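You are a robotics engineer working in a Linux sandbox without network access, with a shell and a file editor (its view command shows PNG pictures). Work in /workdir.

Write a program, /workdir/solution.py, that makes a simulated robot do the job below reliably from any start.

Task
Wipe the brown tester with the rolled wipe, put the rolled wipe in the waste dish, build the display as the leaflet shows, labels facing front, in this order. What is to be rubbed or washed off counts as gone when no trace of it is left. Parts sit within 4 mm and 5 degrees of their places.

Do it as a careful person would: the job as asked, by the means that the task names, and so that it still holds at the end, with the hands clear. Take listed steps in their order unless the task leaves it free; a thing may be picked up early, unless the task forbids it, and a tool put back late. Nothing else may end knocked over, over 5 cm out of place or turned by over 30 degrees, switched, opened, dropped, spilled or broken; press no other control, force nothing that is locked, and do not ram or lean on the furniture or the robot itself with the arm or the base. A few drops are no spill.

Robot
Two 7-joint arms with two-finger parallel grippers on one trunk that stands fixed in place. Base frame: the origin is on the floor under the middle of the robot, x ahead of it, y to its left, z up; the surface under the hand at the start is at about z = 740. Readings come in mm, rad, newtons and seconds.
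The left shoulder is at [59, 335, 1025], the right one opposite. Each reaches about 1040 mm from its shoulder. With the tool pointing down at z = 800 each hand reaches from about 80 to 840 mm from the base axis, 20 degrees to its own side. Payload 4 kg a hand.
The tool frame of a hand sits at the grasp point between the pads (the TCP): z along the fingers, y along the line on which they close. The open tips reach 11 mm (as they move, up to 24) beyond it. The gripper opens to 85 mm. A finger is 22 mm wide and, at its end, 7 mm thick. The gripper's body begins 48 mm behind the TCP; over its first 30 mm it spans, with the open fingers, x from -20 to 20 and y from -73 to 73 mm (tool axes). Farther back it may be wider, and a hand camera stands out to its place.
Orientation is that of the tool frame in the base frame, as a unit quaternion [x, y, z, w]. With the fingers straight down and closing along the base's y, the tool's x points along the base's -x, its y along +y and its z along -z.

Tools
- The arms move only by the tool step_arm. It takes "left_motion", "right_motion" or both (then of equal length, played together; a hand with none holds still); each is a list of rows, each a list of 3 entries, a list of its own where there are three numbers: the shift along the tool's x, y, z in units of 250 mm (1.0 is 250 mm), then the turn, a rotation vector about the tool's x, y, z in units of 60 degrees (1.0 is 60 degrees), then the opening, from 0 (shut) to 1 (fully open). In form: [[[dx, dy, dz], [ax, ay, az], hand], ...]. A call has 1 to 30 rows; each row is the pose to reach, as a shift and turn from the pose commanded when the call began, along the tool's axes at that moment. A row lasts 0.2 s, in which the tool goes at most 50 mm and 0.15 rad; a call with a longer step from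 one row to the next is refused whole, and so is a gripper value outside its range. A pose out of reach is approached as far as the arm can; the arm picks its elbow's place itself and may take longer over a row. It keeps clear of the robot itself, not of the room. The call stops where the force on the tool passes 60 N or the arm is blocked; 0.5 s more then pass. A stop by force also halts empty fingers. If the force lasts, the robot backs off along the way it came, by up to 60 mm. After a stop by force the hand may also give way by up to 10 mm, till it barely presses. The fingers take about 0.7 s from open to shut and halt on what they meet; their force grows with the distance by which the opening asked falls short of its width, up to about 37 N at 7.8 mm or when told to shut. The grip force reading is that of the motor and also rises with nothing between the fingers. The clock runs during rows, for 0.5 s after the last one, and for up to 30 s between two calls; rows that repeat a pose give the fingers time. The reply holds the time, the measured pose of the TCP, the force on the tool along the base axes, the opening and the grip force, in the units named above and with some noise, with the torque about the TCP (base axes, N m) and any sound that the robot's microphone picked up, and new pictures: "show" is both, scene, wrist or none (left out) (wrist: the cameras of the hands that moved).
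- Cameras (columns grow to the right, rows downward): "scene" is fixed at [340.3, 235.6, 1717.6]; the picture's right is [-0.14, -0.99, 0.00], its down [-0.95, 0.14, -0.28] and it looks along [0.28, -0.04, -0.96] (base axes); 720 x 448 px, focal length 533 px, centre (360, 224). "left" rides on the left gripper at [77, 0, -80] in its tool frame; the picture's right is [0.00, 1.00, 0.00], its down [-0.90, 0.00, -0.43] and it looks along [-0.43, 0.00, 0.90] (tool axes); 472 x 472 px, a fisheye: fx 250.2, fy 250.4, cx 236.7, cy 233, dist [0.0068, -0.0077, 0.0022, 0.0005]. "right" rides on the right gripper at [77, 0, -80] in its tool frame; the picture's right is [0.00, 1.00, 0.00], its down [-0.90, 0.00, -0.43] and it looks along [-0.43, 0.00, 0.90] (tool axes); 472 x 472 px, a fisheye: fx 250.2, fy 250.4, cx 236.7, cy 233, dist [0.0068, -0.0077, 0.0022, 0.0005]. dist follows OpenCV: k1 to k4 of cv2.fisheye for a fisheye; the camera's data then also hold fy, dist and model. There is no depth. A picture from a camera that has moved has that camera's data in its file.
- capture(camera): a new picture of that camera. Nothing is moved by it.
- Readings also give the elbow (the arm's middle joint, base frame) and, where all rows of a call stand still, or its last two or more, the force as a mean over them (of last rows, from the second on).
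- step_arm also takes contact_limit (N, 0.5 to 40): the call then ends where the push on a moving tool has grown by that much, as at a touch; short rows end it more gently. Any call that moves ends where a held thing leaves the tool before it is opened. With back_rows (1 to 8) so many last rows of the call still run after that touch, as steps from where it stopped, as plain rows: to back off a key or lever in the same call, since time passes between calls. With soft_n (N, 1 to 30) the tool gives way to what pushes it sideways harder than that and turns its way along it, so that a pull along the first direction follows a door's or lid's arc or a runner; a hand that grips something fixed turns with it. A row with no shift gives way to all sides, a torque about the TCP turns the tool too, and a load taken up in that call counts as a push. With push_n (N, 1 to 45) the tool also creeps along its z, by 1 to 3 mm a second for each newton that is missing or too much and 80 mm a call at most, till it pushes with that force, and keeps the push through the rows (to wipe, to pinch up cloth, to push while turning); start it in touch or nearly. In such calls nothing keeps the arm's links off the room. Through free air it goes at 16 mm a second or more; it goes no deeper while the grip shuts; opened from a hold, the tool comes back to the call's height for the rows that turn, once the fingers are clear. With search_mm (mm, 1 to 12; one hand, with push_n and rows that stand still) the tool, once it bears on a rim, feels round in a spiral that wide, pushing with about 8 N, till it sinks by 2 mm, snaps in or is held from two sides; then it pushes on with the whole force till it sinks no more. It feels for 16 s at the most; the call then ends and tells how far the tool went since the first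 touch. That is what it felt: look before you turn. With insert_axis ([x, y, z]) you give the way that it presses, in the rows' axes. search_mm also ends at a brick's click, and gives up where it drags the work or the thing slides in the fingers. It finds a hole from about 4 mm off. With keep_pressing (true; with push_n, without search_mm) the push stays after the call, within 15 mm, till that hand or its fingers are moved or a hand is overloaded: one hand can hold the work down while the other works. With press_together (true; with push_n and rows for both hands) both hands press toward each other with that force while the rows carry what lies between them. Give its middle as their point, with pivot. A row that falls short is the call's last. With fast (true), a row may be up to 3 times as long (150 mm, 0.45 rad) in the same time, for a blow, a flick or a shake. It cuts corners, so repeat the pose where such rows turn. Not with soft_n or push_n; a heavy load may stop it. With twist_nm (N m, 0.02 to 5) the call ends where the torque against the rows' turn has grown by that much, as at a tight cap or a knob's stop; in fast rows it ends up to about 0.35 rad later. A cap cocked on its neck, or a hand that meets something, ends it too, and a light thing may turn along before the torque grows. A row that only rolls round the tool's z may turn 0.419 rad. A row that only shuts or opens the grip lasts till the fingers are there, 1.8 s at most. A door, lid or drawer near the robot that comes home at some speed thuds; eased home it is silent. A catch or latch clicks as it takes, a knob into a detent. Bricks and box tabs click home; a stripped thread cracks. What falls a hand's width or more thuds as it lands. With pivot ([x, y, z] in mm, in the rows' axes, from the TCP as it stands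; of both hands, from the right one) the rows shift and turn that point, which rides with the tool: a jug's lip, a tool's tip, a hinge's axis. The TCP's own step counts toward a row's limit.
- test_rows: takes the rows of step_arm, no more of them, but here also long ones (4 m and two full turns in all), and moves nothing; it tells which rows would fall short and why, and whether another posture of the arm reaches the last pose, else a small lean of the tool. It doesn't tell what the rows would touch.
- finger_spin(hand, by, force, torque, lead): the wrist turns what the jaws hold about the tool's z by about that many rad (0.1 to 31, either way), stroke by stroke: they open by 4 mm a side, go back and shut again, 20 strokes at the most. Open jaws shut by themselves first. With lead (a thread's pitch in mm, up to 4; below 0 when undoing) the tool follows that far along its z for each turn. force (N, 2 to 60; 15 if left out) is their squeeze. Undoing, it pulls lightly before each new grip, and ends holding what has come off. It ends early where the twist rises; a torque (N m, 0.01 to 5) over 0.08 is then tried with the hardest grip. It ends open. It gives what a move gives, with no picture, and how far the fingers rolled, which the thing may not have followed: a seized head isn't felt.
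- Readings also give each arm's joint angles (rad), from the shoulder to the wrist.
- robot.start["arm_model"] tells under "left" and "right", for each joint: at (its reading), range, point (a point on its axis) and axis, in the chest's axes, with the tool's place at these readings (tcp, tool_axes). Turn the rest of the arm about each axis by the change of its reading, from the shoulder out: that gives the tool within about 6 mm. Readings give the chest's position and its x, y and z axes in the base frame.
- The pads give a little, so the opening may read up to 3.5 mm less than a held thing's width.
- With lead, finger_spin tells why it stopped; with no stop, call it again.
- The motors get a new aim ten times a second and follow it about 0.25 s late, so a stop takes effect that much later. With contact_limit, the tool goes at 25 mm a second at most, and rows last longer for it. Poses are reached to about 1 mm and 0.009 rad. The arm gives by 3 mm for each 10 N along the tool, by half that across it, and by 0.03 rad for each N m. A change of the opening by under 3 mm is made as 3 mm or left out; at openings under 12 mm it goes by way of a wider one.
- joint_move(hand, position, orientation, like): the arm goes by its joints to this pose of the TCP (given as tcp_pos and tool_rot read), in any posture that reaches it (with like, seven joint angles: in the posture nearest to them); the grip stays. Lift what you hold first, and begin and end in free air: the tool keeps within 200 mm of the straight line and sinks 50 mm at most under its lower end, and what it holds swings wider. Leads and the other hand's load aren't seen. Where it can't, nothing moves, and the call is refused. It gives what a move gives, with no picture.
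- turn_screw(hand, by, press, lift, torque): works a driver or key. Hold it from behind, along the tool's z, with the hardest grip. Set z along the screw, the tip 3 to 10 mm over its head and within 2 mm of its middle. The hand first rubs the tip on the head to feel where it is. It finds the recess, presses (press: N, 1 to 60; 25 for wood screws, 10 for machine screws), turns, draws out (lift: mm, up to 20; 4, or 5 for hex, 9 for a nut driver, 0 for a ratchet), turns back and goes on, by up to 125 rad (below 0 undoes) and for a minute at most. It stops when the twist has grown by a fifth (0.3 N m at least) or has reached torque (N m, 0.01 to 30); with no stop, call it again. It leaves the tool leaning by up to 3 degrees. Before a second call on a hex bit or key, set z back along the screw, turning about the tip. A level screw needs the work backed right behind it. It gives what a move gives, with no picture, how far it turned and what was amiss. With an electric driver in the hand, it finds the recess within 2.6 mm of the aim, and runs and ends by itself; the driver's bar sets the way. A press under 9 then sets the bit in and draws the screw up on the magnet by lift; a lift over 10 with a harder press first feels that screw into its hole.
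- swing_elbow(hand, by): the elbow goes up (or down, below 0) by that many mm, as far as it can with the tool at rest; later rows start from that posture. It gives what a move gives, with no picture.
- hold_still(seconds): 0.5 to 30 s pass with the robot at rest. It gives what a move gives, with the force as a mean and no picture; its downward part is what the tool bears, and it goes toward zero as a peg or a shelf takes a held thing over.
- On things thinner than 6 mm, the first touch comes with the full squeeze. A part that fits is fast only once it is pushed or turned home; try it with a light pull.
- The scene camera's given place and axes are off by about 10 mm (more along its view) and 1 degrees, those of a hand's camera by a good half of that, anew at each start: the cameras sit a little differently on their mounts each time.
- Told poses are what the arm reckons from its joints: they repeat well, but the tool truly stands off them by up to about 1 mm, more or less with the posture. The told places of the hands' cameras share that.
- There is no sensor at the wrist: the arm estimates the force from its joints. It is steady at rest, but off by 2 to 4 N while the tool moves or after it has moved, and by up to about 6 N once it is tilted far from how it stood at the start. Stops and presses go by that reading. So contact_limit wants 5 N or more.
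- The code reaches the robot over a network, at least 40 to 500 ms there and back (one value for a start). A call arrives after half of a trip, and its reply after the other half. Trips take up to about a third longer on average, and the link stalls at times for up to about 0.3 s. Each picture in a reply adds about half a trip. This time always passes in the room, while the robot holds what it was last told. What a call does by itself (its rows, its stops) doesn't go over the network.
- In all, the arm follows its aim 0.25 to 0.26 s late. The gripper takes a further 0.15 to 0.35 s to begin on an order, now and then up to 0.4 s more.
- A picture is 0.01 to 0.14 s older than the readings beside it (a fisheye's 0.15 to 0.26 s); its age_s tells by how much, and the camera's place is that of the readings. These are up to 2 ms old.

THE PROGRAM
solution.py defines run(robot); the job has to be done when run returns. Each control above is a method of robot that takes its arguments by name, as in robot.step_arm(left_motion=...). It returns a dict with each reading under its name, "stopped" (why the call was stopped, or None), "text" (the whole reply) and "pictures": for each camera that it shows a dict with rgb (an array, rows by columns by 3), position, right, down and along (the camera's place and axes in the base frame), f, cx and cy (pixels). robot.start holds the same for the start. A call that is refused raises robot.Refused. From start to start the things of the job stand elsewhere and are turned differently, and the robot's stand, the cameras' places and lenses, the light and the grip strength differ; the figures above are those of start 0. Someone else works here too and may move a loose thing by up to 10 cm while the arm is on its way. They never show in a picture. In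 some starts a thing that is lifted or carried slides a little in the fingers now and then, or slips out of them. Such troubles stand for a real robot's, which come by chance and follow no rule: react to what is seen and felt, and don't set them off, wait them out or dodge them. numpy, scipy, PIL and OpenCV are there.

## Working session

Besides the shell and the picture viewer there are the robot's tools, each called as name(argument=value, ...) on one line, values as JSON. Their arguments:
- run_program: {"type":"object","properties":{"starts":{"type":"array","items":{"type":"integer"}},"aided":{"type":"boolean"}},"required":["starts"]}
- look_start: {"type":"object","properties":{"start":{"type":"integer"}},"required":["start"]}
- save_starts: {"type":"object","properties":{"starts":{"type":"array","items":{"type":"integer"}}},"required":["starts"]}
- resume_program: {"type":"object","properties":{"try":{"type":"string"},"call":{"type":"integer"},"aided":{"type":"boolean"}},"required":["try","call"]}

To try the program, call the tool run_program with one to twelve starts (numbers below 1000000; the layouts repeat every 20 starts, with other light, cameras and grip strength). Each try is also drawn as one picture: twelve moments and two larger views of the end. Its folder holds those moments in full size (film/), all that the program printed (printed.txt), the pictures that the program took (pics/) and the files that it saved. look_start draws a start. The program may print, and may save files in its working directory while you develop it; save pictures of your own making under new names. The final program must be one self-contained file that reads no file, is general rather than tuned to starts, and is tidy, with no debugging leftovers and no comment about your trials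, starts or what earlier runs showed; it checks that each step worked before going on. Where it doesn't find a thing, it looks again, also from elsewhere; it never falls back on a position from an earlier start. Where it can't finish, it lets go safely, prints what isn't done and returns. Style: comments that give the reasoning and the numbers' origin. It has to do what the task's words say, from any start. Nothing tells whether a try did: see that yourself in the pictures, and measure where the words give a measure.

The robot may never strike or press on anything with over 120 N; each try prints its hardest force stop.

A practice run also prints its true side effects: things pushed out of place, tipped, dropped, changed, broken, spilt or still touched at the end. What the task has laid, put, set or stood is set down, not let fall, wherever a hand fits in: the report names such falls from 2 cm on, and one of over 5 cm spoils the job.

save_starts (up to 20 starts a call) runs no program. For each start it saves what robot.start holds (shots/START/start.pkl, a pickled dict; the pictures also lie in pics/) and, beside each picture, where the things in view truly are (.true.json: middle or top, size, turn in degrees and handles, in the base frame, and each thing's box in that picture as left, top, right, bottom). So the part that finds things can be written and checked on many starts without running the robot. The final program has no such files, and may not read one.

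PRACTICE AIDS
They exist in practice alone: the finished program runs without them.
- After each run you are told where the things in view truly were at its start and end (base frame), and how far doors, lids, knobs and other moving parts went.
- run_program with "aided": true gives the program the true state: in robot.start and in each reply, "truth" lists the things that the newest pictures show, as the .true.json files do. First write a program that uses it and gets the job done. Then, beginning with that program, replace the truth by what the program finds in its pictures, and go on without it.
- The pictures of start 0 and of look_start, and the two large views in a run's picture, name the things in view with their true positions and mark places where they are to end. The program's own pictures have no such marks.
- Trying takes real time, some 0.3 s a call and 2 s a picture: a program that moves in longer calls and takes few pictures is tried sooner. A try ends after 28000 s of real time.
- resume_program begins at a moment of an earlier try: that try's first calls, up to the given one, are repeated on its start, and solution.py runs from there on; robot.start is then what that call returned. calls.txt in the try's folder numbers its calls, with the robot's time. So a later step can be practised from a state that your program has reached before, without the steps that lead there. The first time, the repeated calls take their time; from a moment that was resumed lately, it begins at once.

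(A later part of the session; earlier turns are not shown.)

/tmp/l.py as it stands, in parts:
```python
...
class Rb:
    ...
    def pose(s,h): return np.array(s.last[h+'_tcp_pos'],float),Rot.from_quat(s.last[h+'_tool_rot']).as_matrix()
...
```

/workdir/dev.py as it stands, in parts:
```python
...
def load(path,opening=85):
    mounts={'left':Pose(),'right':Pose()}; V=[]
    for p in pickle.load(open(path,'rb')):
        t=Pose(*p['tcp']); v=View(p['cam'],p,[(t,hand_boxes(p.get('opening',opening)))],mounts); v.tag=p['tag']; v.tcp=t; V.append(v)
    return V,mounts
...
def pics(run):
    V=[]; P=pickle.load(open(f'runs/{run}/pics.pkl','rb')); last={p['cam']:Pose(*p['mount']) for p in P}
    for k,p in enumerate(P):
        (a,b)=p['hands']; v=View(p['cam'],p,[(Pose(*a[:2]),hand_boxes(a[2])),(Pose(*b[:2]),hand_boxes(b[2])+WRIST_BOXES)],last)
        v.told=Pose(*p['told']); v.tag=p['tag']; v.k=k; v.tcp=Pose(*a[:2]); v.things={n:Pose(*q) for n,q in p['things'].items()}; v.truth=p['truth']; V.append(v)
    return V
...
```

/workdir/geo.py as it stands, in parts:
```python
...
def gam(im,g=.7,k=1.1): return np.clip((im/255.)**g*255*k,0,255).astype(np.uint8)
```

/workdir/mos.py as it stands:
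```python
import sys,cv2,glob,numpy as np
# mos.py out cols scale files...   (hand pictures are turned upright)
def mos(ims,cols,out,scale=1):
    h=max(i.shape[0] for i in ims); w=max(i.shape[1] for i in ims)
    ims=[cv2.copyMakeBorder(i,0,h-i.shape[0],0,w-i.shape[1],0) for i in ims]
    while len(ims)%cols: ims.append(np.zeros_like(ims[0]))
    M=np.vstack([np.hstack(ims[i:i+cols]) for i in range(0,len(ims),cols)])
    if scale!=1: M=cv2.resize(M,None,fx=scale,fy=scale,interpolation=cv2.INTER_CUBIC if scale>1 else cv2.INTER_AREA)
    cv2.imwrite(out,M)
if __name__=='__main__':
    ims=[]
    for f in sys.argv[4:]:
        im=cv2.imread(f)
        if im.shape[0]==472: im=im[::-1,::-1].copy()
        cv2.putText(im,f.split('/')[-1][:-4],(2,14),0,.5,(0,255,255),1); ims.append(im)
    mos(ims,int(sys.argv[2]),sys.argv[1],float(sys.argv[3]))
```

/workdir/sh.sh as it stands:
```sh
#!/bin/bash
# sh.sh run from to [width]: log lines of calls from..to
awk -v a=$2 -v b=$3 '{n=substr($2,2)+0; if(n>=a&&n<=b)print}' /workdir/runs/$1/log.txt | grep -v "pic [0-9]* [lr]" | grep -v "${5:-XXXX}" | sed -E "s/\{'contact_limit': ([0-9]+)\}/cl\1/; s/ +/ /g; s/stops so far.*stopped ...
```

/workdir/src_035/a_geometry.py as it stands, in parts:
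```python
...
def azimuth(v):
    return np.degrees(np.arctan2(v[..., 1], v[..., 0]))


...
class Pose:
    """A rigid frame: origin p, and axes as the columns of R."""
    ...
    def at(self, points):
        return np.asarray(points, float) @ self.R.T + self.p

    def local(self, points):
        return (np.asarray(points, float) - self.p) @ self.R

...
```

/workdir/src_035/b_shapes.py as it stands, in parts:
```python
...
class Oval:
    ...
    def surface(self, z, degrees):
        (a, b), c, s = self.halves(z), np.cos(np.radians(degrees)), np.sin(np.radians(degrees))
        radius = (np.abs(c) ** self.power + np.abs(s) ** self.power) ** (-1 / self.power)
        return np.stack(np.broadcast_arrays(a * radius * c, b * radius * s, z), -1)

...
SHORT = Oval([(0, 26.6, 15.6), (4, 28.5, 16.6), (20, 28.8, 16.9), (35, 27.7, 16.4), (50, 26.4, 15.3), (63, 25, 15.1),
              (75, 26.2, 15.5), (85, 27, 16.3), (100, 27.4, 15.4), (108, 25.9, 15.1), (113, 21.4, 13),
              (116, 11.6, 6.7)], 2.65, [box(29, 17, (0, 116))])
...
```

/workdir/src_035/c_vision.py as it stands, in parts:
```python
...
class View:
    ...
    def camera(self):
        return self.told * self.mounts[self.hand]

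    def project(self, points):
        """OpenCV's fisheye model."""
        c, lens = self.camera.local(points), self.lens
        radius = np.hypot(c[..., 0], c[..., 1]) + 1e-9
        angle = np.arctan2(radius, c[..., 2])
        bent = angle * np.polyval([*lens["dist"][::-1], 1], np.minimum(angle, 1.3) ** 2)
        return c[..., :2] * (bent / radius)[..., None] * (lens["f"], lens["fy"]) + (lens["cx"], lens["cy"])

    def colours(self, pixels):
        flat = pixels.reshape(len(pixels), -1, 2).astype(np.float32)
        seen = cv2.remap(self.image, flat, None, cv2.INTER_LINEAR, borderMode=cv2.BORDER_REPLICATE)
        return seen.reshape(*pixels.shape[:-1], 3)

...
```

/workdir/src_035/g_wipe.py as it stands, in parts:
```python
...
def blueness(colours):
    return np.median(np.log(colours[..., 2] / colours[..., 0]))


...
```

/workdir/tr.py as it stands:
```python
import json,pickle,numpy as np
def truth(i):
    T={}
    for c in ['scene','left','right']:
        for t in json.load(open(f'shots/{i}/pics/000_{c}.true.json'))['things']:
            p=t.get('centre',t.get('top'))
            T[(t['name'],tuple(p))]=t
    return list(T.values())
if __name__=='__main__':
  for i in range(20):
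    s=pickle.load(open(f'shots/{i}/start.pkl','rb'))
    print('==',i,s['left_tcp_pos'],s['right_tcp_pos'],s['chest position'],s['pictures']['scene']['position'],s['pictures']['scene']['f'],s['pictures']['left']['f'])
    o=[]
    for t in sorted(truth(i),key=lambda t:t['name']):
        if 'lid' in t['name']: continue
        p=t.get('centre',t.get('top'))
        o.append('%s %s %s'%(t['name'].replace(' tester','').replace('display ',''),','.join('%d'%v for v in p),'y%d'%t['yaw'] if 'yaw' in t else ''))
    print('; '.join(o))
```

```bash
cd /workdir; ./sh.sh 035_start103 100 200 170 | grep -E "GAUGE|CHECK|TOUCH depth|WIPE_|EXC|TRUTH"; echo; ./sh.sh 035_start104 100 225 170 | grep -E "GAUGE|CHECK|TOUCH depth|WIPE_|EXC|TRUTH"; cat t63.py t51.py
```

```text
#104 LID_IS_CLEAN CHECK True
#104 WIPE_LID done
#114 TRUTH brown [506.0, 120.0, 793.0] -44.0 -> [507.0, 119.0, 823.0] -44.0 tilt 0
#115 TRUTH brown [507.0, 119.0, 823.0] -44.0 -> [507.0, 120.0, 830.0] -56.0 tilt 0
#117 TRUTH brown [507.0, 120.0, 830.0] -56.0 -> [479.0, 92.0, 811.0] -53.0 tilt 50
#118 TRUTH rolled wipe [506.0, 275.0, 927.0] None -> [455.0, 186.0, 847.0] None tilt None
#119 GAUGE brown pic 32 sup 0.62 slide [1.8 -0.2 -0.6 -0.6 -3.4 0.4]
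#120 TRUTH brown [479.0, 92.0, 811.0] -53.0 -> [479.0, 92.0, 811.0] -153.0 tilt 50
#121 GAUGE brown pic 33 sup 0.61 slide [0.2 -0.3 1.3 -0.1 0.5 1.3]
#122 TRUTH rolled wipe [455.0, 186.0, 847.0] None -> [540.0, 113.0, 824.0] None tilt None
#122 TRUTH brown [479.0, 92.0, 811.0] -153.0 -> [480.0, 92.0, 794.0] -153.0 tilt 50
#123 TRUTH rolled wipe [540.0, 113.0, 824.0] None -> [524.0, 105.0, 806.0] None tilt None
#124 TRUTH rolled wipe [524.0, 105.0, 806.0] None -> [520.0, 104.0, 801.0] None tilt None
#124 TOUCH depth -3.2
#125 TRUTH rolled wipe [520.0, 104.0, 801.0] None -> [489.0, 73.0, 835.0] None tilt None
#126 TRUTH rolled wipe [489.0, 73.0, 835.0] None -> [518.0, 101.0, 803.0] None tilt None
#127 TRUTH rolled wipe [518.0, 101.0, 803.0] None -> [490.0, 72.0, 837.0] None tilt None
#127 TRUTH brown [479.0, 91.0, 794.0] -153.0 -> [478.0, 93.0, 796.0] -153.0 tilt 50
#129 TRUTH rolled wipe [490.0, 71.0, 837.0] None -> [456.0, 185.0, 848.0] None tilt None
#130 TRUTH brown [480.0, 92.0, 796.0] -153.0 -> [480.0, 92.0, 816.0] -153.0 tilt 50
#131 GAUGE brown pic 34 sup 0.60 slide [-0.1 -0.7 0.9 -0.5 0.7 2. ]
#131 SIDE_IS_CLEAN CHECK True
#132 TRUTH brown [480.0, 92.0, 815.0] -153.0 -> [480.0, 91.0, 816.0] -53.0 tilt 50
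#133 TRUTH rolled wipe [456.0, 186.0, 847.0] None -> [532.0, 109.0, 809.0] None tilt None
#133 TRUTH brown [480.0, 91.0, 816.0] -53.0 -> [479.0, 91.0, 786.0] -53.0 tilt 50
#134 TRUTH rolled wipe [532.0, 109.0, 809.0] None -> [517.0, 101.0, 790.0] None tilt None
#135 TRUTH rolled wipe [517.0, 101.0, 790.0] None -> [513.0, 99.0, 785.0] None tilt None
#135 TOUCH depth -1.3
#136 TRUTH rolled wipe [513.0, 99.0, 785.0] None -> [478.0, 64.0, 824.0] None tilt None
#137 TRUTH rolled wipe [478.0, 64.0, 824.0] None -> [511.0, 97.0, 786.0] None tilt None
#138 TRUTH rolled wipe [511.0, 97.0, 786.0] None -> [456.0, 185.0, 850.0] None tilt None
#139 TRUTH brown [478.0, 91.0, 786.0] -53.0 -> [478.0, 91.0, 806.0] -53.0 tilt 50
#140 GAUGE brown pic 35 sup 0.66 slide [1.2 -0.2 -0.8 -0.6 -2.7 1. ]
#140 SIDE_IS_CLEAN CHECK True
#141 TRUTH brown [478.0, 91.0, 806.0] -53.0 -> [479.0, 91.0, 806.0] 27.0 tilt 50
#142 GAUGE brown pic 36 sup 0.65 slide [1.4 4.7 -3.1 0. -0.7 -1. ]
#143 TRUTH rolled wipe [456.0, 185.0, 849.0] None -> [539.0, 111.0, 825.0] None tilt None
#143 TRUTH brown [479.0, 90.0, 806.0] 27.0 -> [479.0, 90.0, 800.0] 27.0 tilt 50
#144 TRUTH rolled wipe [539.0, 111.0, 825.0] None -> [524.0, 104.0, 807.0] None tilt None
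#145 TRUTH rolled wipe [524.0, 104.0, 807.0] None -> [520.0, 101.0, 799.0] None tilt None
#145 TRUTH brown [479.0, 90.0, 800.0] 27.0 -> [476.0, 87.0, 795.0] 27.0 tilt 48
#145 TOUCH depth -0.2
#146 TRUTH rolled wipe [520.0, 101.0, 799.0] None -> [487.0, 69.0, 836.0] None tilt None
#147 TRUTH rolled wipe [487.0, 69.0, 836.0] None -> [515.0, 100.0, 801.0] None tilt None
#148 TRUTH rolled wipe [515.0, 100.0, 801.0] None -> [487.0, 70.0, 837.0] None tilt None
#150 TRUTH rolled wipe [487.0, 70.0, 837.0] None -> [455.0, 185.0, 849.0] None tilt None
#151 TRUTH brown [476.0, 88.0, 798.0] 27.0 -> [477.0, 87.0, 818.0] 27.0 tilt 49
#152 GAUGE brown pic 37 sup 0.64 slide [1.4 4.6 -3.1 0.1 -0.7 -1.5]
#152 SIDE_IS_CLEAN CHECK True
#153 TRUTH brown [477.0, 87.0, 818.0] 27.0 -> [476.0, 89.0, 818.0] 127.0 tilt 48
#154 TRUTH rolled wipe [455.0, 185.0, 849.0] None -> [531.0, 108.0, 810.0] None tilt None
#154 TRUTH brown [476.0, 89.0, 818.0] 127.0 -> [470.0, 90.0, 787.0] 127.0 tilt 49
#155 TRUTH rolled wipe [531.0, 108.0, 810.0] None -> [516.0, 101.0, 792.0] None tilt None
#156 TRUTH rolled wipe [516.0, 101.0, 792.0] None -> [509.0, 97.0, 781.0] None tilt None
#156 TOUCH depth 4.4
#157 TRUTH rolled wipe [509.0, 97.0, 781.0] None -> [473.0, 62.0, 822.0] None tilt None
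#158 TRUTH rolled wipe [473.0, 62.0, 822.0] None -> [507.0, 95.0, 783.0] None tilt None
#159 TRUTH rolled wipe [507.0, 95.0, 783.0] None -> [455.0, 185.0, 849.0] None tilt None
#160 TRUTH brown [469.0, 90.0, 787.0] 127.0 -> [470.0, 89.0, 806.0] 127.0 tilt 49
#161 GAUGE brown pic 38 sup 0.53 slide [-9.8 5.8 -5.3 0.5 -2.3 -3. ]
#161 SIDE_IS_CLEAN CHECK False
#162 TRUTH rolled wipe [455.0, 185.0, 849.0] None -> [531.0, 108.0, 810.0] None tilt None
#162 TRUTH brown [470.0, 89.0, 806.0] 127.0 -> [470.0, 90.0, 787.0] 127.0 tilt 49
#163 TRUTH rolled wipe [531.0, 108.0, 810.0] None -> [517.0, 101.0, 791.0] None tilt None
#164 TRUTH rolled wipe [517.0, 101.0, 791.0] None -> [509.0, 97.0, 781.0] None tilt None
#164 TOUCH depth 5.0
#165 TRUTH rolled wipe [509.0, 97.0, 781.0] None -> [473.0, 61.0, 821.0] None tilt None
#166 TRUTH rolled wipe [473.0, 61.0, 821.0] None -> [506.0, 95.0, 783.0] None tilt None
#167 TRUTH rolled wipe [506.0, 95.0, 783.0] None -> [455.0, 185.0, 849.0] None tilt None
#168 TRUTH brown [469.0, 89.0, 787.0] 127.0 -> [469.0, 90.0, 807.0] 127.0 tilt 49
#169 GAUGE brown pic 39 sup 0.52 slide [-9.7 5.7 -5.3 0.4 -2.6 -3. ]
#169 SIDE_IS_CLEAN CHECK False
#170 TRUTH rolled wipe [456.0, 185.0, 848.0] None -> [532.0, 108.0, 810.0] None tilt None
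#170 TRUTH brown [469.0, 89.0, 806.0] 127.0 -> [469.0, 89.0, 787.0] 127.0 tilt 49
#171 TRUTH rolled wipe [532.0, 108.0, 810.0] None -> [516.0, 100.0, 791.0] None tilt None
#172 TRUTH rolled wipe [516.0, 100.0, 791.0] None -> [509.0, 96.0, 780.0] None tilt None
#172 TOUCH depth 5.8
#173 TRUTH rolled wipe [509.0, 96.0, 780.0] None -> [474.0, 61.0, 819.0] None tilt None
#174 TRUTH rolled wipe [474.0, 61.0, 819.0] None -> [506.0, 94.0, 781.0] None tilt None
#175 TRUTH rolled wipe [506.0, 94.0, 781.0] None -> [455.0, 184.0, 849.0] None tilt None
#176 TRUTH brown [468.0, 88.0, 787.0] 127.0 -> [468.0, 89.0, 807.0] 127.0 tilt 49
#177 GAUGE brown pic 40 sup 0.52 slide [-10.2 5.7 -5.1 0.4 -2.3 -3.3]
#177 SIDE_IS_CLEAN CHECK False
#178 TRUTH brown [468.0, 88.0, 806.0] 127.0 -> [468.0, 87.0, 806.0] -40.0 tilt 49
#179 TRUTH brown [468.0, 87.0, 806.0] -40.0 -> [468.0, 87.0, 805.0] -53.0 tilt 48
#180 TRUTH brown [468.0, 87.0, 805.0] -53.0 -> [475.0, 81.0, 787.0] -53.0 tilt 49
#180 WIPE_SIDES done
#181 TRUTH rolled wipe [456.0, 184.0, 848.0] None -> [394.0, 373.0, 932.0] None tilt None
#183 TRUTH rolled wipe [394.0, 373.0, 932.0] None -> [539.0, 304.0, 841.0] None tilt None
#184 TRUTH rolled wipe [539.0, 304.0, 841.0] None -> [539.0, 305.0, 762.0] None tilt None
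#188 DISH_IS_FILLED CHECK True
#191 TRUTH brown [475.0, 81.0, 787.0] -53.0 -> [475.0, 81.0, 812.0] -53.0 tilt 49
#192 TRUTH brown [475.0, 81.0, 812.0] -53.0 -> [505.0, 110.0, 822.0] -57.0 tilt 1
#193 TRUTH brown [505.0, 110.0, 822.0] -57.0 -> [569.0, -191.0, 832.0] -88.0 tilt 1
#197 GAUGE brown pic 43 sup 0.59 slide [2.1 2.7 0. 2.6 -1. -0.4]
#198 TRUTH brown [569.0, -191.0, 831.0] -88.0 -> [568.0, -187.0, 802.0] -89.0 tilt 2
#199 TRUTH brown [568.0, -187.0, 802.0] -89.0 -> [573.0, -183.0, 803.0] -89.0 tilt 2

#110 TRUTH brown [508.0, 99.0, 793.0] -30.0 -> [508.0, 100.0, 823.0] -30.0 tilt 0
#111 TRUTH brown [508.0, 100.0, 823.0] -30.0 -> [507.0, 100.0, 831.0] -43.0 tilt 1
#113 TRUTH brown [507.0, 100.0, 831.0] -43.0 -> [485.0, 64.0, 811.0] -39.0 tilt 47
#114 TRUTH rolled wipe [507.0, 255.0, 926.0] None -> [441.0, 153.0, 845.0] None tilt None
#115 GAUGE brown pic 32 sup 0.59 slide [-0.3 -0.3 0.4 0. 1.1 -0.4]
#116 TRUTH brown [485.0, 64.0, 810.0] -39.0 -> [481.0, 65.0, 811.0] -140.0 tilt 46
#117 GAUGE brown pic 33 sup 0.57 slide [-0.2 0. 1.9 0.9 3.5 0.5]
#118 TRUTH rolled wipe [441.0, 153.0, 845.0] None -> [541.0, 101.0, 822.0] None tilt None
#118 TRUTH brown [481.0, 65.0, 811.0] -140.0 -> [488.0, 64.0, 795.0] -140.0 tilt 47
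#119 TRUTH rolled wipe [541.0, 101.0, 822.0] None -> [528.0, 90.0, 803.0] None tilt None
#120 TRUTH rolled wipe [528.0, 90.0, 803.0] None -> [525.0, 88.0, 798.0] None tilt None
#120 TOUCH depth -2.5
#121 TRUTH rolled wipe [525.0, 88.0, 798.0] None -> [507.0, 49.0, 833.0] None tilt None
#122 TRUTH rolled wipe [507.0, 49.0, 833.0] None -> [523.0, 84.0, 800.0] None tilt None
#123 TRUTH rolled wipe [523.0, 84.0, 800.0] None -> [508.0, 48.0, 834.0] None tilt None
#123 TRUTH brown [487.0, 63.0, 795.0] -140.0 -> [472.0, 72.0, 802.0] -139.0 tilt 56
#125 TRUTH rolled wipe [507.0, 48.0, 834.0] None -> [442.0, 152.0, 847.0] None tilt None
#125 TRUTH brown [470.0, 72.0, 803.0] -139.0 -> [474.0, 72.0, 803.0] -140.0 tilt 57
#126 TRUTH brown [474.0, 72.0, 803.0] -140.0 -> [473.0, 73.0, 824.0] -140.0 tilt 57
#127 EXC in gauge Trouble the brown is not seen well in the fingers
#127 EXC in side_is_clean Trouble the brown is not seen well in the fingers
#127 EXC in wipe_sides Trouble the brown is not seen well in the fingers
#128 TRUTH rolled wipe [442.0, 152.0, 847.0] None -> [558.0, 523.0, 981.0] None tilt None
#129 TRUTH brown [473.0, 73.0, 823.0] -140.0 -> [495.0, 108.0, 844.0] -134.0 tilt 26
#130 TRUTH brown [495.0, 108.0, 844.0] -134.0 -> [501.0, 83.0, 828.0] -32.0 tilt 21
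#131 TRUTH rolled wipe [558.0, 522.0, 981.0] None -> [516.0, 240.0, 934.0] None tilt None
#133 GAUGE brown pic 35 sup 0.59 slide [-3.9 0. 2.3 4.5 24.3 -2.5]
#134 TRUTH brown [501.0, 83.0, 828.0] -32.0 -> [508.0, 100.0, 799.0] -30.0 tilt 1
#137 TRUTH brown [507.0, 101.0, 797.0] -31.0 -> [508.0, 101.0, 793.0] -31.0 tilt 1
#140 TRUTH rolled wipe [516.0, 240.0, 934.0] None -> [516.0, 241.0, 902.0] None tilt None
#143 TRUTH rolled wipe [516.0, 241.0, 902.0] None -> [512.0, 252.0, 915.0] None tilt None
#144 TRUTH rolled wipe [512.0, 252.0, 915.0] None -> [507.0, 256.0, 926.0] None tilt None
#153 TRUTH brown [508.0, 100.0, 793.0] -31.0 -> [508.0, 100.0, 823.0] -31.0 tilt 0
#154 TRUTH brown [508.0, 100.0, 823.0] -31.0 -> [507.0, 100.0, 830.0] -43.0 tilt 0
#156 TRUTH brown [507.0, 100.0, 830.0] -43.0 -> [485.0, 64.0, 810.0] -39.0 tilt 47
#157 TRUTH rolled wipe [507.0, 256.0, 926.0] None -> [439.0, 153.0, 846.0] None tilt None
#158 GAUGE brown pic 41 sup 0.63 slide [-0. -0.4 -0.5 0.2 1.3 -0.8]
#159 TRUTH brown [486.0, 65.0, 809.0] -39.0 -> [485.0, 68.0, 812.0] -139.0 tilt 51
#160 GAUGE brown pic 42 sup 0.55 slide [-0.4 0.1 -0.8 -1.2 2.8 1. ]
#161 TRUTH rolled wipe [439.0, 153.0, 846.0] None -> [538.0, 100.0, 822.0] None tilt None
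#161 TRUTH brown [485.0, 68.0, 812.0] -139.0 -> [487.0, 63.0, 793.0] -139.0 tilt 51
#162 TRUTH rolled wipe [538.0, 100.0, 822.0] None -> [526.0, 90.0, 803.0] None tilt None
#163 TRUTH rolled wipe [526.0, 90.0, 803.0] None -> [522.0, 87.0, 798.0] None tilt None
#163 TOUCH depth -2.1
#164 TRUTH rolled wipe [522.0, 87.0, 798.0] None -> [500.0, 48.0, 832.0] None tilt None
#165 TRUTH rolled wipe [500.0, 48.0, 832.0] None -> [519.0, 84.0, 800.0] None tilt None
#166 TRUTH rolled wipe [519.0, 84.0, 800.0] None -> [500.0, 47.0, 835.0] None tilt None
#168 TRUTH rolled wipe [500.0, 47.0, 834.0] None -> [439.0, 153.0, 848.0] None tilt None
#169 TRUTH brown [483.0, 62.0, 795.0] -138.0 -> [484.0, 62.0, 814.0] -137.0 tilt 49
#170 GAUGE brown pic 43 sup 0.56 slide [-0.8 0.2 0.1 -0.1 5.1 2.3]
#170 SIDE_IS_CLEAN CHECK True
#171 TRUTH brown [483.0, 62.0, 814.0] -138.0 -> [488.0, 57.0, 811.0] -40.0 tilt 45
#172 TRUTH rolled wipe [439.0, 153.0, 848.0] None -> [531.0, 94.0, 806.0] None tilt None
#172 TRUTH brown [488.0, 57.0, 811.0] -40.0 -> [486.0, 63.0, 787.0] -40.0 tilt 48
#173 TRUTH rolled wipe [531.0, 94.0, 806.0] None -> [518.0, 85.0, 789.0] None tilt None
#174 TRUTH rolled wipe [518.0, 85.0, 789.0] None -> [515.0, 82.0, 784.0] None tilt None
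#174 TOUCH depth -2.6
#175 TRUTH rolled wipe [515.0, 82.0, 784.0] None -> [488.0, 40.0, 824.0] None tilt None
#176 TRUTH rolled wipe [488.0, 40.0, 824.0] None -> [512.0, 79.0, 787.0] None tilt None
#177 TRUTH rolled wipe [512.0, 79.0, 787.0] None -> [439.0, 152.0, 849.0] None tilt None
#178 TRUTH brown [486.0, 62.0, 787.0] -40.0 -> [486.0, 62.0, 806.0] -40.0 tilt 49
#179 GAUGE brown pic 44 sup 0.65 slide [0.9 0.3 0.4 2.6 -0.7 0.9]
#179 SIDE_IS_CLEAN CHECK True
#180 TRUTH brown [486.0, 62.0, 806.0] -40.0 -> [490.0, 63.0, 810.0] 41.0 tilt 53
#181 GAUGE brown pic 45 sup 0.59 slide [-0.1 0.2 -0.2 1.6 4.7 2.2]
#182 TRUTH rolled wipe [439.0, 152.0, 849.0] None -> [535.0, 102.0, 824.0] None tilt None
#182 TRUTH brown [490.0, 63.0, 809.0] 40.0 -> [480.0, 67.0, 796.0] 40.0 tilt 52
#183 TRUTH rolled wipe [535.0, 102.0, 824.0] None -> [522.0, 91.0, 805.0] None tilt None
#184 TRUTH rolled wipe [522.0, 91.0, 805.0] None -> [518.0, 88.0, 798.0] None tilt None
#184 TRUTH brown [480.0, 67.0, 796.0] 40.0 -> [478.0, 65.0, 793.0] 41.0 tilt 52
#184 TOUCH depth -0.1
#185 TRUTH rolled wipe [518.0, 88.0, 798.0] None -> [490.0, 53.0, 832.0] None tilt None
#186 TRUTH rolled wipe [490.0, 53.0, 832.0] None -> [517.0, 87.0, 799.0] None tilt None
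#187 TRUTH rolled wipe [517.0, 87.0, 799.0] None -> [491.0, 54.0, 834.0] None tilt None
#189 TRUTH rolled wipe [491.0, 54.0, 834.0] None -> [440.0, 154.0, 848.0] None tilt None
#190 TRUTH brown [477.0, 66.0, 795.0] 41.0 -> [478.0, 66.0, 815.0] 41.0 tilt 52
#191 GAUGE brown pic 46 sup 0.58 slide [0.1 -0. 0. 2.1 4.3 3.7]
#191 SIDE_IS_CLEAN CHECK False
#192 TRUTH rolled wipe [440.0, 153.0, 848.0] None -> [536.0, 103.0, 823.0] None tilt None
#192 TRUTH brown [478.0, 66.0, 815.0] 41.0 -> [478.0, 64.0, 793.0] 41.0 tilt 52
#193 TRUTH rolled wipe [536.0, 103.0, 823.0] None -> [523.0, 92.0, 804.0] None tilt None
#194 TRUTH rolled wipe [523.0, 92.0, 804.0] None -> [518.0, 88.0, 797.0] None tilt None
#194 TOUCH depth 0.8
#195 TRUTH rolled wipe [518.0, 88.0, 797.0] None -> [490.0, 52.0, 831.0] None tilt None
#196 TRUTH rolled wipe [490.0, 52.0, 831.0] None -> [515.0, 85.0, 799.0] None tilt None
#197 TRUTH rolled wipe [515.0, 85.0, 799.0] None -> [490.0, 52.0, 833.0] None tilt None
#199 TRUTH rolled wipe [489.0, 52.0, 833.0] None -> [438.0, 153.0, 848.0] None tilt None
#200 TRUTH brown [477.0, 64.0, 795.0] 41.0 -> [477.0, 64.0, 815.0] 41.0 tilt 52
#201 GAUGE brown pic 47 sup 0.61 slide [0.2 -0. 0.1 3.8 3.8 4. ]
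#201 SIDE_IS_CLEAN CHECK False
#202 TRUTH rolled wipe [439.0, 153.0, 848.0] None -> [535.0, 102.0, 824.0] None tilt None
#202 TRUTH brown [477.0, 64.0, 814.0] 41.0 -> [477.0, 63.0, 792.0] 41.0 tilt 53
#203 TRUTH rolled wipe [535.0, 102.0, 824.0] None -> [523.0, 91.0, 805.0] None tilt None
#204 TRUTH rolled wipe [523.0, 91.0, 805.0] None -> [517.0, 86.0, 796.0] None tilt None
#204 TOUCH depth 3.0
#205 TRUTH rolled wipe [517.0, 86.0, 796.0] None -> [489.0, 50.0, 830.0] None tilt None
#206 TRUTH rolled wipe [489.0, 50.0, 830.0] None -> [514.0, 83.0, 798.0] None tilt None
#207 TRUTH rolled wipe [514.0, 83.0, 798.0] None -> [489.0, 50.0, 832.0] None tilt None
#209 TRUTH rolled wipe [489.0, 51.0, 832.0] None -> [439.0, 153.0, 848.0] None tilt None
#210 TRUTH brown [475.0, 62.0, 795.0] 41.0 -> [475.0, 62.0, 814.0] 41.0 tilt 53
#211 GAUGE brown pic 48 sup 0.61 slide [0.7 -0.3 0.2 3.8 3.1 4.4]
#211 SIDE_IS_CLEAN CHECK False
#212 TRUTH brown [475.0, 62.0, 815.0] 41.0 -> [471.0, 66.0, 815.0] 145.0 tilt 54
#213 TRUTH rolled wipe [439.0, 153.0, 848.0] None -> [533.0, 95.0, 808.0] None tilt None
#213 TRUTH brown [471.0, 66.0, 815.0] 145.0 -> [486.0, 59.0, 787.0] 145.0 tilt 54
#214 TRUTH rolled wipe [533.0, 95.0, 808.0] None -> [520.0, 84.0, 789.0] None tilt None
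#215 TRUTH rolled wipe [520.0, 84.0, 789.0] None -> [515.0, 80.0, 782.0] None tilt None
#215 TRUTH brown [486.0, 59.0, 788.0] 145.0 -> [484.0, 58.0, 786.0] 145.0 tilt 51
#215 TOUCH depth 0.8
#216 TRUTH rolled wipe [515.0, 80.0, 782.0] None -> [492.0, 34.0, 822.0] None tilt None
#217 TRUTH rolled wipe [492.0, 34.0, 822.0] None -> [514.0, 78.0, 783.0] None tilt None
#218 TRUTH rolled wipe [514.0, 78.0, 783.0] None -> [439.0, 152.0, 848.0] None tilt None
#219 TRUTH brown [484.0, 58.0, 786.0] 145.0 -> [484.0, 58.0, 807.0] 145.0 tilt 51
#220 GAUGE brown pic 49 sup 0.67 slide [1.9 0.1 0.2 3.2 -0.6 3. ]
#220 SIDE_IS_CLEAN CHECK True
#221 TRUTH brown [483.0, 57.0, 806.0] 145.0 -> [489.0, 54.0, 805.0] -28.0 tilt 51
#222 TRUTH brown [489.0, 54.0, 805.0] -28.0 -> [488.0, 53.0, 804.0] -41.0 tilt 50
#223 TRUTH brown [488.0, 53.0, 804.0] -41.0 -> [476.0, 63.0, 787.0] -40.0 tilt 47
#223 WIPE_SIDES done
#224 TRUTH rolled wipe [439.0, 152.0, 848.0] None -> [409.0, 366.0, 929.0] None tilt None
from dev import *
def show(run,ks,scale=.9):
    V=pics(run); ims=[draw(V[k],[(SHAPES(n),p) for n,p in V[k].things.items() if n in NAMES],scale=scale) for k in ks]
    while len(ims)%3: ims.append(0*ims[0])
    cv2.imwrite('v/a.png',np.vstack([np.hstack(ims[i:i+3]) for i in range(0,len(ims),3)]))
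if __name__=='__main__':
    NAMES=[a.replace('_',' ') for a in sys.argv[2].split(',')]; show(sys.argv[1],list(map(int,sys.argv[3:])))
from dev import *
def job(run,k=-1):
    V=pics(run); v=V[k]; j=Wiper.__new__(Wiper); st=pickle.load(open('shots/1/start.pkl','rb')); j.left,j.right=j.arms=Arm('left',st),Arm('right',st); j.room=ROOM
    j.things={n:Thing(n,SHAPES(n),p,STANDING) for n,p in v.things.items()}; j.homes=[V[22].things[n].p for n in POCKETS]; return j,V
if __name__=='__main__':
  for run,name in (('025_start62','pink'),('025_start65','pink'),('025_start64','brown')):
    j,V=job(run); th=j.things[name]; print(run,th.pose.p,th.pose.R[:,2],th.pose.R[:,1],j.things['base'].pose.p)
    G=grips_for(th.shape)[-8:]
    for a in j.arms: print(a.name,j.grip_costs(a,th,Seat(th.pose),G),a.strain([th.pose*g.pose for g in G]))
    for g in G:
        t=th.pose*g.pose
        if t.R[2,2]<0: print(t.R[:,2],{n:c for n,(p,b) in {**{n:(q.pose,q.shape.boxes) for n,q in j.things.items()},'room':(Pose(),ROOM)}.items() if n!=name and (c:=clearance([t],[(Pose(),hand_boxes(g.opening)+WRIST_BOXES)],[(p,b)])[0].round(1))<15})
```

```bash
cd /workdir; cat dev.py | head -60; ls t5[2-9].py t6*.py; grep -l "side_is_clean\|blueness" t*.py
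```

```text
import sys,pickle,json,glob,time
src=''.join(open(f).read() for f in sorted(glob.glob('/workdir/src/[a-h]_*.py')))
exec(src)
from mos import mos
from geo import gam
np.set_printoptions(precision=2,suppress=True,linewidth=170)
def load(path,opening=85):
    mounts={'left':Pose(),'right':Pose()}; V=[]
    for p in pickle.load(open(path,'rb')):
        t=Pose(*p['tcp']); v=View(p['cam'],p,[(t,hand_boxes(p.get('opening',opening)))],mounts); v.tag=p['tag']; v.tcp=t; V.append(v)
    return V,mounts
def draw(v,items,scale=2,solids=(),crop=None):
    im=cv2.resize(gam(np.ascontiguousarray(v.lens['rgb'][...,::-1])),None,fx=scale,fy=scale,interpolation=cv2.INTER_CUBIC); al=[]
    for sh,pose in items:
        P=pose.at(sh.outline(pose.local(v.camera.p))[0]); ok=v.sees(P,[*solids,(pose,sh.hiders)])
        for u,o in zip(v.project(P),ok):
            if o: cv2.circle(im,tuple(int(a) for a in ((u+.5)*scale-.5)*16),int(16*.8),(255,0,255) ,-1,cv2.LINE_AA,4); al.append(u)
    if crop:
        c=((np.min(al,0)+np.max(al,0))/2*scale).astype(int) if al else np.array([236*scale]*2); im=cv2.copyMakeBorder(im,crop,crop,crop,crop,0)[c[1]:c[1]+2*crop,c[0]:c[0]+2*crop]
    return np.ascontiguousarray(im[::-1,::-1])
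import re
BY={1:120,2:20,3:20,4:20,5:220,6:20,7:20,8:20,9:120,10:120}
def refine_shape(build,P,free,groups,spread,windows=(4,3,2,1.5,1,1,1),verbose=True,reg=.05):
    # groups: list of [pose, views, solids]
    P=dict(P)
    for window in windows:
        sh=build(P); alt=[build({**P,k:P[k]+1e-3}) for k in free]; H=np.eye(len(free))*reg; g=np.zeros(len(free)); sup=[]
        for G in groups:
            f=Fit(sh,G[0],G[1],spread,G[2],windows=(window,window)); pose=f.pose; sup.append(f.support); G[3:]=[pose]
            if spread[0]>5: G[0]=pose
            Js=[];Jp=[];o=[];c=[]
            for v in G[1]:
                eye=pose.local(v.camera.p); pts=sh.outline(eye)[0]; seen=v.sees(pose.at(pts),[*G[2],(pose,sh.hiders)])
                if not seen.any(): continue
                off,cr,sl=measure(sh,pose,v,G[2],window)
                D=[]
                for a in alt:
                    q=a.outline(eye)[0]; D.append((q-pts)[seen]/1e-3 if q.shape==pts.shape else 0*pts[seen])
                D=np.array(D); D[np.abs(D)>20]=0
                Js.append(np.einsum('kni,ni->nk',D,sl[:,:3])); Jp.append(sl); o.append(off); c.append(cr)
            if not o: continue
            Js,Jp,o,c=map(np.concatenate,(Js,Jp,o,c)); w=c/(1+(2*o/window)**2)/window**2
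            A=Jp.T@(Jp*w[:,None])+np.diag(np.r_[spread[:3],np.radians(spread[3:])]**-2.); B=Jp.T@(Js*w[:,None])
            H+=Js.T@(Js*w[:,None])-B.T@np.linalg.solve(A,B); g+=Js.T@(w*o)
        d=np.linalg.solve(H,g)
        for k,x in zip(free,d): P[k]+=float(np.clip(x,-3,3))
        if verbose: print(window,'support %.3f'%np.mean(sup),'step %.2f'%np.abs(d).max())
    print({k:round(P[k],2) for k in free}); print('sd',np.sqrt(np.diag(np.linalg.inv(H))))
    return P
from tr import truth
BY[1]=170
def calibrated(i,run='016'):
    V,M=load(f'runs/{run}_start{i}/pics.pkl'); f=f'v/mount{run}_{i}.pkl'
    import os
    if not os.path.exists(f):
        pickle.dump({h:(lambda m:(m[0].p,m[0].R,m[1].p))(calibrate([v for v in V if v.hand==h],standing(625,BY[i%20],740,-90))) for h in M},open(f,'wb'))
    for h,m in pickle.load(open(f,'rb')).items():
        M[h]=Pose(*m[:2])
        for v in V:
            if v.hand==h: v.told=v.told+(np.array([625,BY[i%20],740])-m[2])
t52.py
t53.py
t54.py
t55.py
t56.py
t57.py
t58.py
t59.py
t6.py
t60.py
t61.py
t62.py
t63.py
t64.py
t65.py
t42.py
```

```bash
cd /workdir; sed -n 60,90p dev.py; cat > t66.py <<'E'
# t66.py RUN pic... : crops of the held brown tester + unrolled skin, with the check's numbers
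from dev import *
def row(run,ks):
    V=pics(run); ims=[]
    for k in ks:
        v=V[k]; raw=pickle.load(open(f'runs/{run}/pics.pkl','rb'))[k]; pose=Pose(*raw['fit'])
        c=v.project(pose.at((0,0,58))).astype(int); im=cv2.copyMakeBorder(gam(np.ascontiguousarray(v.lens['rgb'][...,::-1])),100,100,100,100,0)[c[1]+10:c[1]+190,c[0]+10:c[0]+190]
        im=cv2.resize(im,None,fx=2.2,fy=2.2,interpolation=cv2.INTER_CUBIC)
        middle = 90 * round(azimuth(pose.local(v.camera.p)) / 90)
        col=v.colours(v.project(pose.at(SHORT.surface(np.arange(100)[:, None], middle + np.arange(-30, 31, 3)))))+1
        label = 4 + np.diff(np.median(col[4:19, :, 1], 1)).argmax()
        bands=((8, 22), (30, 48), (56, 72), (82, 88)) if middle%180==0 else ((label - 3, label - 1), (81, 87),(20,32))
        print(k,middle,label,[round(float(blueness(col[a:b])),2) for a,b in bands])
        cv2.putText(im,str(k),(5,20),0,.7,(0,255,255),2); ims.append(im)
    return np.hstack(ims)
if __name__=='__main__':
    rows=[row(a.split(':')[0],list(map(int,a.split(':')[1].split(',')))) for a in sys.argv[1:]]
    w=max(r.shape[1] for r in rows); cv2.imwrite('v/a.png',np.vstack([np.pad(r,((0,0),(0,w-r.shape[1]),(0,0))) for r in rows]))
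E
python3 t66.py 035_start103:32,35,38,40 035_start104:41,45,46,48
```

```text
            if v.hand==h: v.told=v.told+(np.array([625,BY[i%20],740])-m[2])
    return V
def things(i):
    o={}
    for t in truth(i):
        if 'centre' not in t or 'lid' in t['name']: continue
        n=t['name'].split()[-1 if 'tester' not in t['name'] and 'header' not in t['name'] else 0]
        if n=='wipe':
            c=np.array(t['own_corners']); o[n]=standing(*t['centre'][:2],748,azimuth(c[1]+c[2]-c[0]-c[3])); continue
        if n in o: n+='2'
        o[n]=standing(*t['centre'][:2],t['foot_top_z'][0],t['yaw'])
    return o
def rect(v,pose,xr,zr,res=4,plane='xz',at=0):
    a=np.arange(xr[0],xr[1],1/res)[None,:,None]; b=np.arange(zr[1],zr[0],-1/res)[:,None,None]
    P={'xz':a*X+b*Z+at*Y,'xy':a*X+b*Y+at*Z,'yz':a*Y+b*Z+at*X}[plane]
    return gam(cv2.remap(np.ascontiguousarray(v.lens['rgb'][...,::-1]),v.project(pose.at(P)).astype(np.float32),None,cv2.INTER_CUBIC))
from geo import grid
SHAPES=lambda n: {'base':BASE,'header':HEADER,'rail':RAIL,'dish':DISH,'wipe':WIPE}.get(n) or (CHEEK if 'cheek' in n else TALL if n in TINTS[TALL] else SHORT)
def pics(run):
    V=[]; P=pickle.load(open(f'runs/{run}/pics.pkl','rb')); last={p['cam']:Pose(*p['mount']) for p in P}
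    for k,p in enumerate(P):
        (a,b)=p['hands']; v=View(p['cam'],p,[(Pose(*a[:2]),hand_boxes(a[2])),(Pose(*b[:2]),hand_boxes(b[2])+WRIST_BOXES)],last)
        v.told=Pose(*p['told']); v.tag=p['tag']; v.k=k; v.tcp=Pose(*a[:2]); v.things={n:Pose(*q) for n,q in p['things'].items()}; v.truth=p['truth']; V.append(v)
    return V
def solids_of(v,skip=()): return [(p,SHAPES(n).boxes) for n,p in v.things.items() if n not in skip]
def anchor(v):
    b=v.things['base']; f=Fit(BASE,b,[v],(2,2,1,.2,.2,.2),solids_of(v,['base'])); v.told=b*f.pose.inverse()*v.told; return f
def ruler(im,xr,zr,res,step=10):
    im=np.ascontiguousarray(im)
    for x in range(int(np.ceil(xr[0]/step))*step,int(xr[1]),step):
        u=int((x-xr[0])*res); cv2.line(im,(u,0),(u,6),(0,255,255),1); cv2.putText(im,str(x),(u-8,16),0,.33,(0,255,255),1)
32 90 12 [-0.54, -0.24, -0.17]
35 90 12 [-0.8, -0.78, -0.19]
38 -90 10 [-0.86, -0.4, -0.18]
40 -90 10 [-0.86, -0.42, -0.18]
41 90 12 [-0.56, -0.26, -0.19]
45 0 4 [-0.61, -0.47, -0.39, -0.25]
46 0 4 [-0.88, -0.84, -0.83, -0.26]
48 0 4 [-0.85, -0.83, -0.81, -0.3]
```

View /workdir/v/a.png

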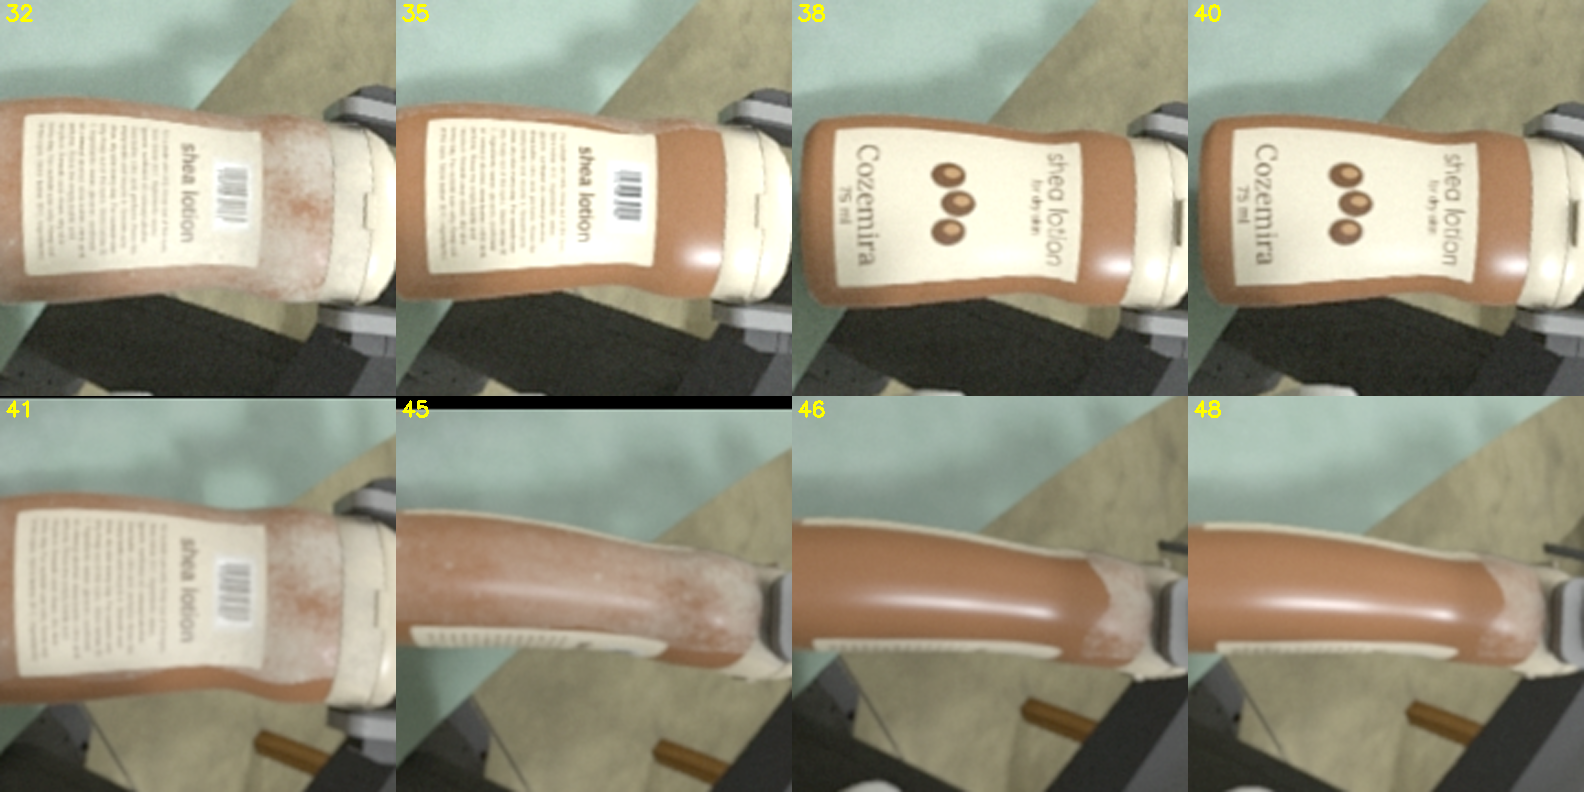

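```bash
cd /workdir; ./sh.sh 035_start104 161 169 200 "TRUTH\|FIT" | sed -E 's/ q\[[^]]*\]//g'; ./sh.sh 035_start104 182 190 200 "TRUTH\|FIT"| sed -E 's/ q\[[^]]*\]//g'; ./sh.sh 035_start104 204 209 200 "TRUTH\|FIT"| sed -E 's/ q\[[^]]*\]//g'; cat > t67.py <<'E'
from dev import *
ims=[]
for a in sys.argv[1:]:
    run,ks=a.split(':'); P=pickle.load(open(f'runs/{run}/pics.pkl','rb'))
    for k in map(int,ks.split(',')):
        im=np.ascontiguousarray(gam(np.ascontiguousarray(P[k]['rgb'][...,::-1]))); cv2.putText(im,run[-3:]+':%d'%k,(5,20),0,.7,(0,255,255),2); ims.append(im)
while len(ims)%3: ims.append(0*ims[0])
cv2.imwrite('v/a.png',np.vstack([np.hstack(ims[i:i+3]) for i in range(0,len(ims),3)]))
E
python3 t67.py 035_start104:43,46,48 035_start103:34,37 035_start102:34
```

```text
#161 wipe_sides/rub_side L4 [538.4 119.5 846.7] o3.2 F[-2.9 0.3 2.5] R4 [463.4 18.6 833.7] o54.7 F[-1. -0.4 1.4] 
#162 touch/move L3 [525.7 109. 827.5] o3.2 F[-1.2 -0.6 1.4] 
#163 touch/move cl7 L13 [522.6 106.3 822.1] o3.2 F[1.5 0.8 2.7] TOUCH8
#163 TOUCH depth -2.1
#164 wipe_sides/rub_side L30 [501.3 65.7 856.7] o3.2 F[1.6 1.7 -1. ] 
#165 wipe_sides/rub_side L18 [521.5 103.5 823.2] o3.2 F[0.1 -0.6 5. ] 
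#166 wipe_sides/rub_side L30 [501. 66. 858.7] o3.2 F[-0.8 -0.1 0.5] R30 [462.5 18.2 835.5] o54.4 F[-1.5 -1.9 -3.1] 
#167 wipe_sides/rub_side L7 [501.1 66.1 858.1] o3.2 F[-0.3 -0.2 1.7] R7 [462.5 18.2 835.2] o54.4 F[-1.2 -0.8 -2.2] 
#168 wipe_sides/rub_side L6 [454.3 165. 871.9] o3.2 F[-0.9 -2.1 -0.3] 
#169 rub_side/lift R2 [463. 18.4 855.5] o54.4 F[-0.4 0. -4.4] 
#182 wipe_sides/rub_side L4 [535.8 121.9 847.1] o3.2 F[-1.5 0.5 0.3] R4 [450.1 26.7 834.8] o54.4 F[0.1 -0.3 -0.6] 
#183 touch/move L3 [523.1 110.5 828.4] o3.2 F[-1.2 1.8 0.9] 
#184 touch/move cl7 L12 [518.8 106.5 821.6] o3.2 F[-0.3 2.5 2.4] TOUCH9
#184 TOUCH depth -0.1
#185 wipe_sides/rub_side L30 [491.1 72.2 855.6] o3.2 F[-3.2 0.9 0.1] 
#186 wipe_sides/rub_side L18 [517.7 105.8 822.5] o3.2 F[0.4 -1. 4.7] 
#187 wipe_sides/rub_side L30 [491.4 72.5 858.1] o3.2 F[-1.4 0.4 0.1] R30 [447.9 25.4 834.5] o54.4 F[-0.6 -0.7 -3. ] 
#188 wipe_sides/rub_side L7 [491.1 72.2 858.1] o3.2 F[-2. -0.7 1.8] R7 [447.4 25. 834. ] o54.4 F[-1.1 -0.6 -1.8] 
#189 wipe_sides/rub_side L6 [453.6 165.6 872.4] o3.2 F[-2.2 -1.1 -2.2] 
#190 rub_side/lift R2 [448.9 25.2 854.5] o54.4 F[-1.6 -0.4 -3.2] 
#204 touch/move cl7 L12 [517.8 105.2 819.6] o3.2 F[-1.2 1.9 3.5] TOUCH10
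#204 TOUCH depth 3.0
#205 wipe_sides/rub_side L30 [489.7 69.3 853.1] o3.2 F[-2.1 1.1 -0.8] 
#206 wipe_sides/rub_side L18 [515.7 103.6 820.9] o3.2 F[1.5 2.1 5.9] 
#207 wipe_sides/rub_side L30 [489.7 69.1 855.1] o3.2 F[-0.4 -0.5 -1.3] R30 [446.6 20.7 832.6] o54.4 F[-1.2 0.8 -1.5] 
#208 wipe_sides/rub_side L7 [490. 69.6 855.3] o3.2 F[-0.5 -1.6 -0.1] R7 [446.6 20.2 832.9] o54.4 F[-1.1 -0.5 -3.2] 
#209 wipe_sides/rub_side L6 [453.4 165. 872. ] o3.2 F[-0.3 0.5 -1. ] 
```

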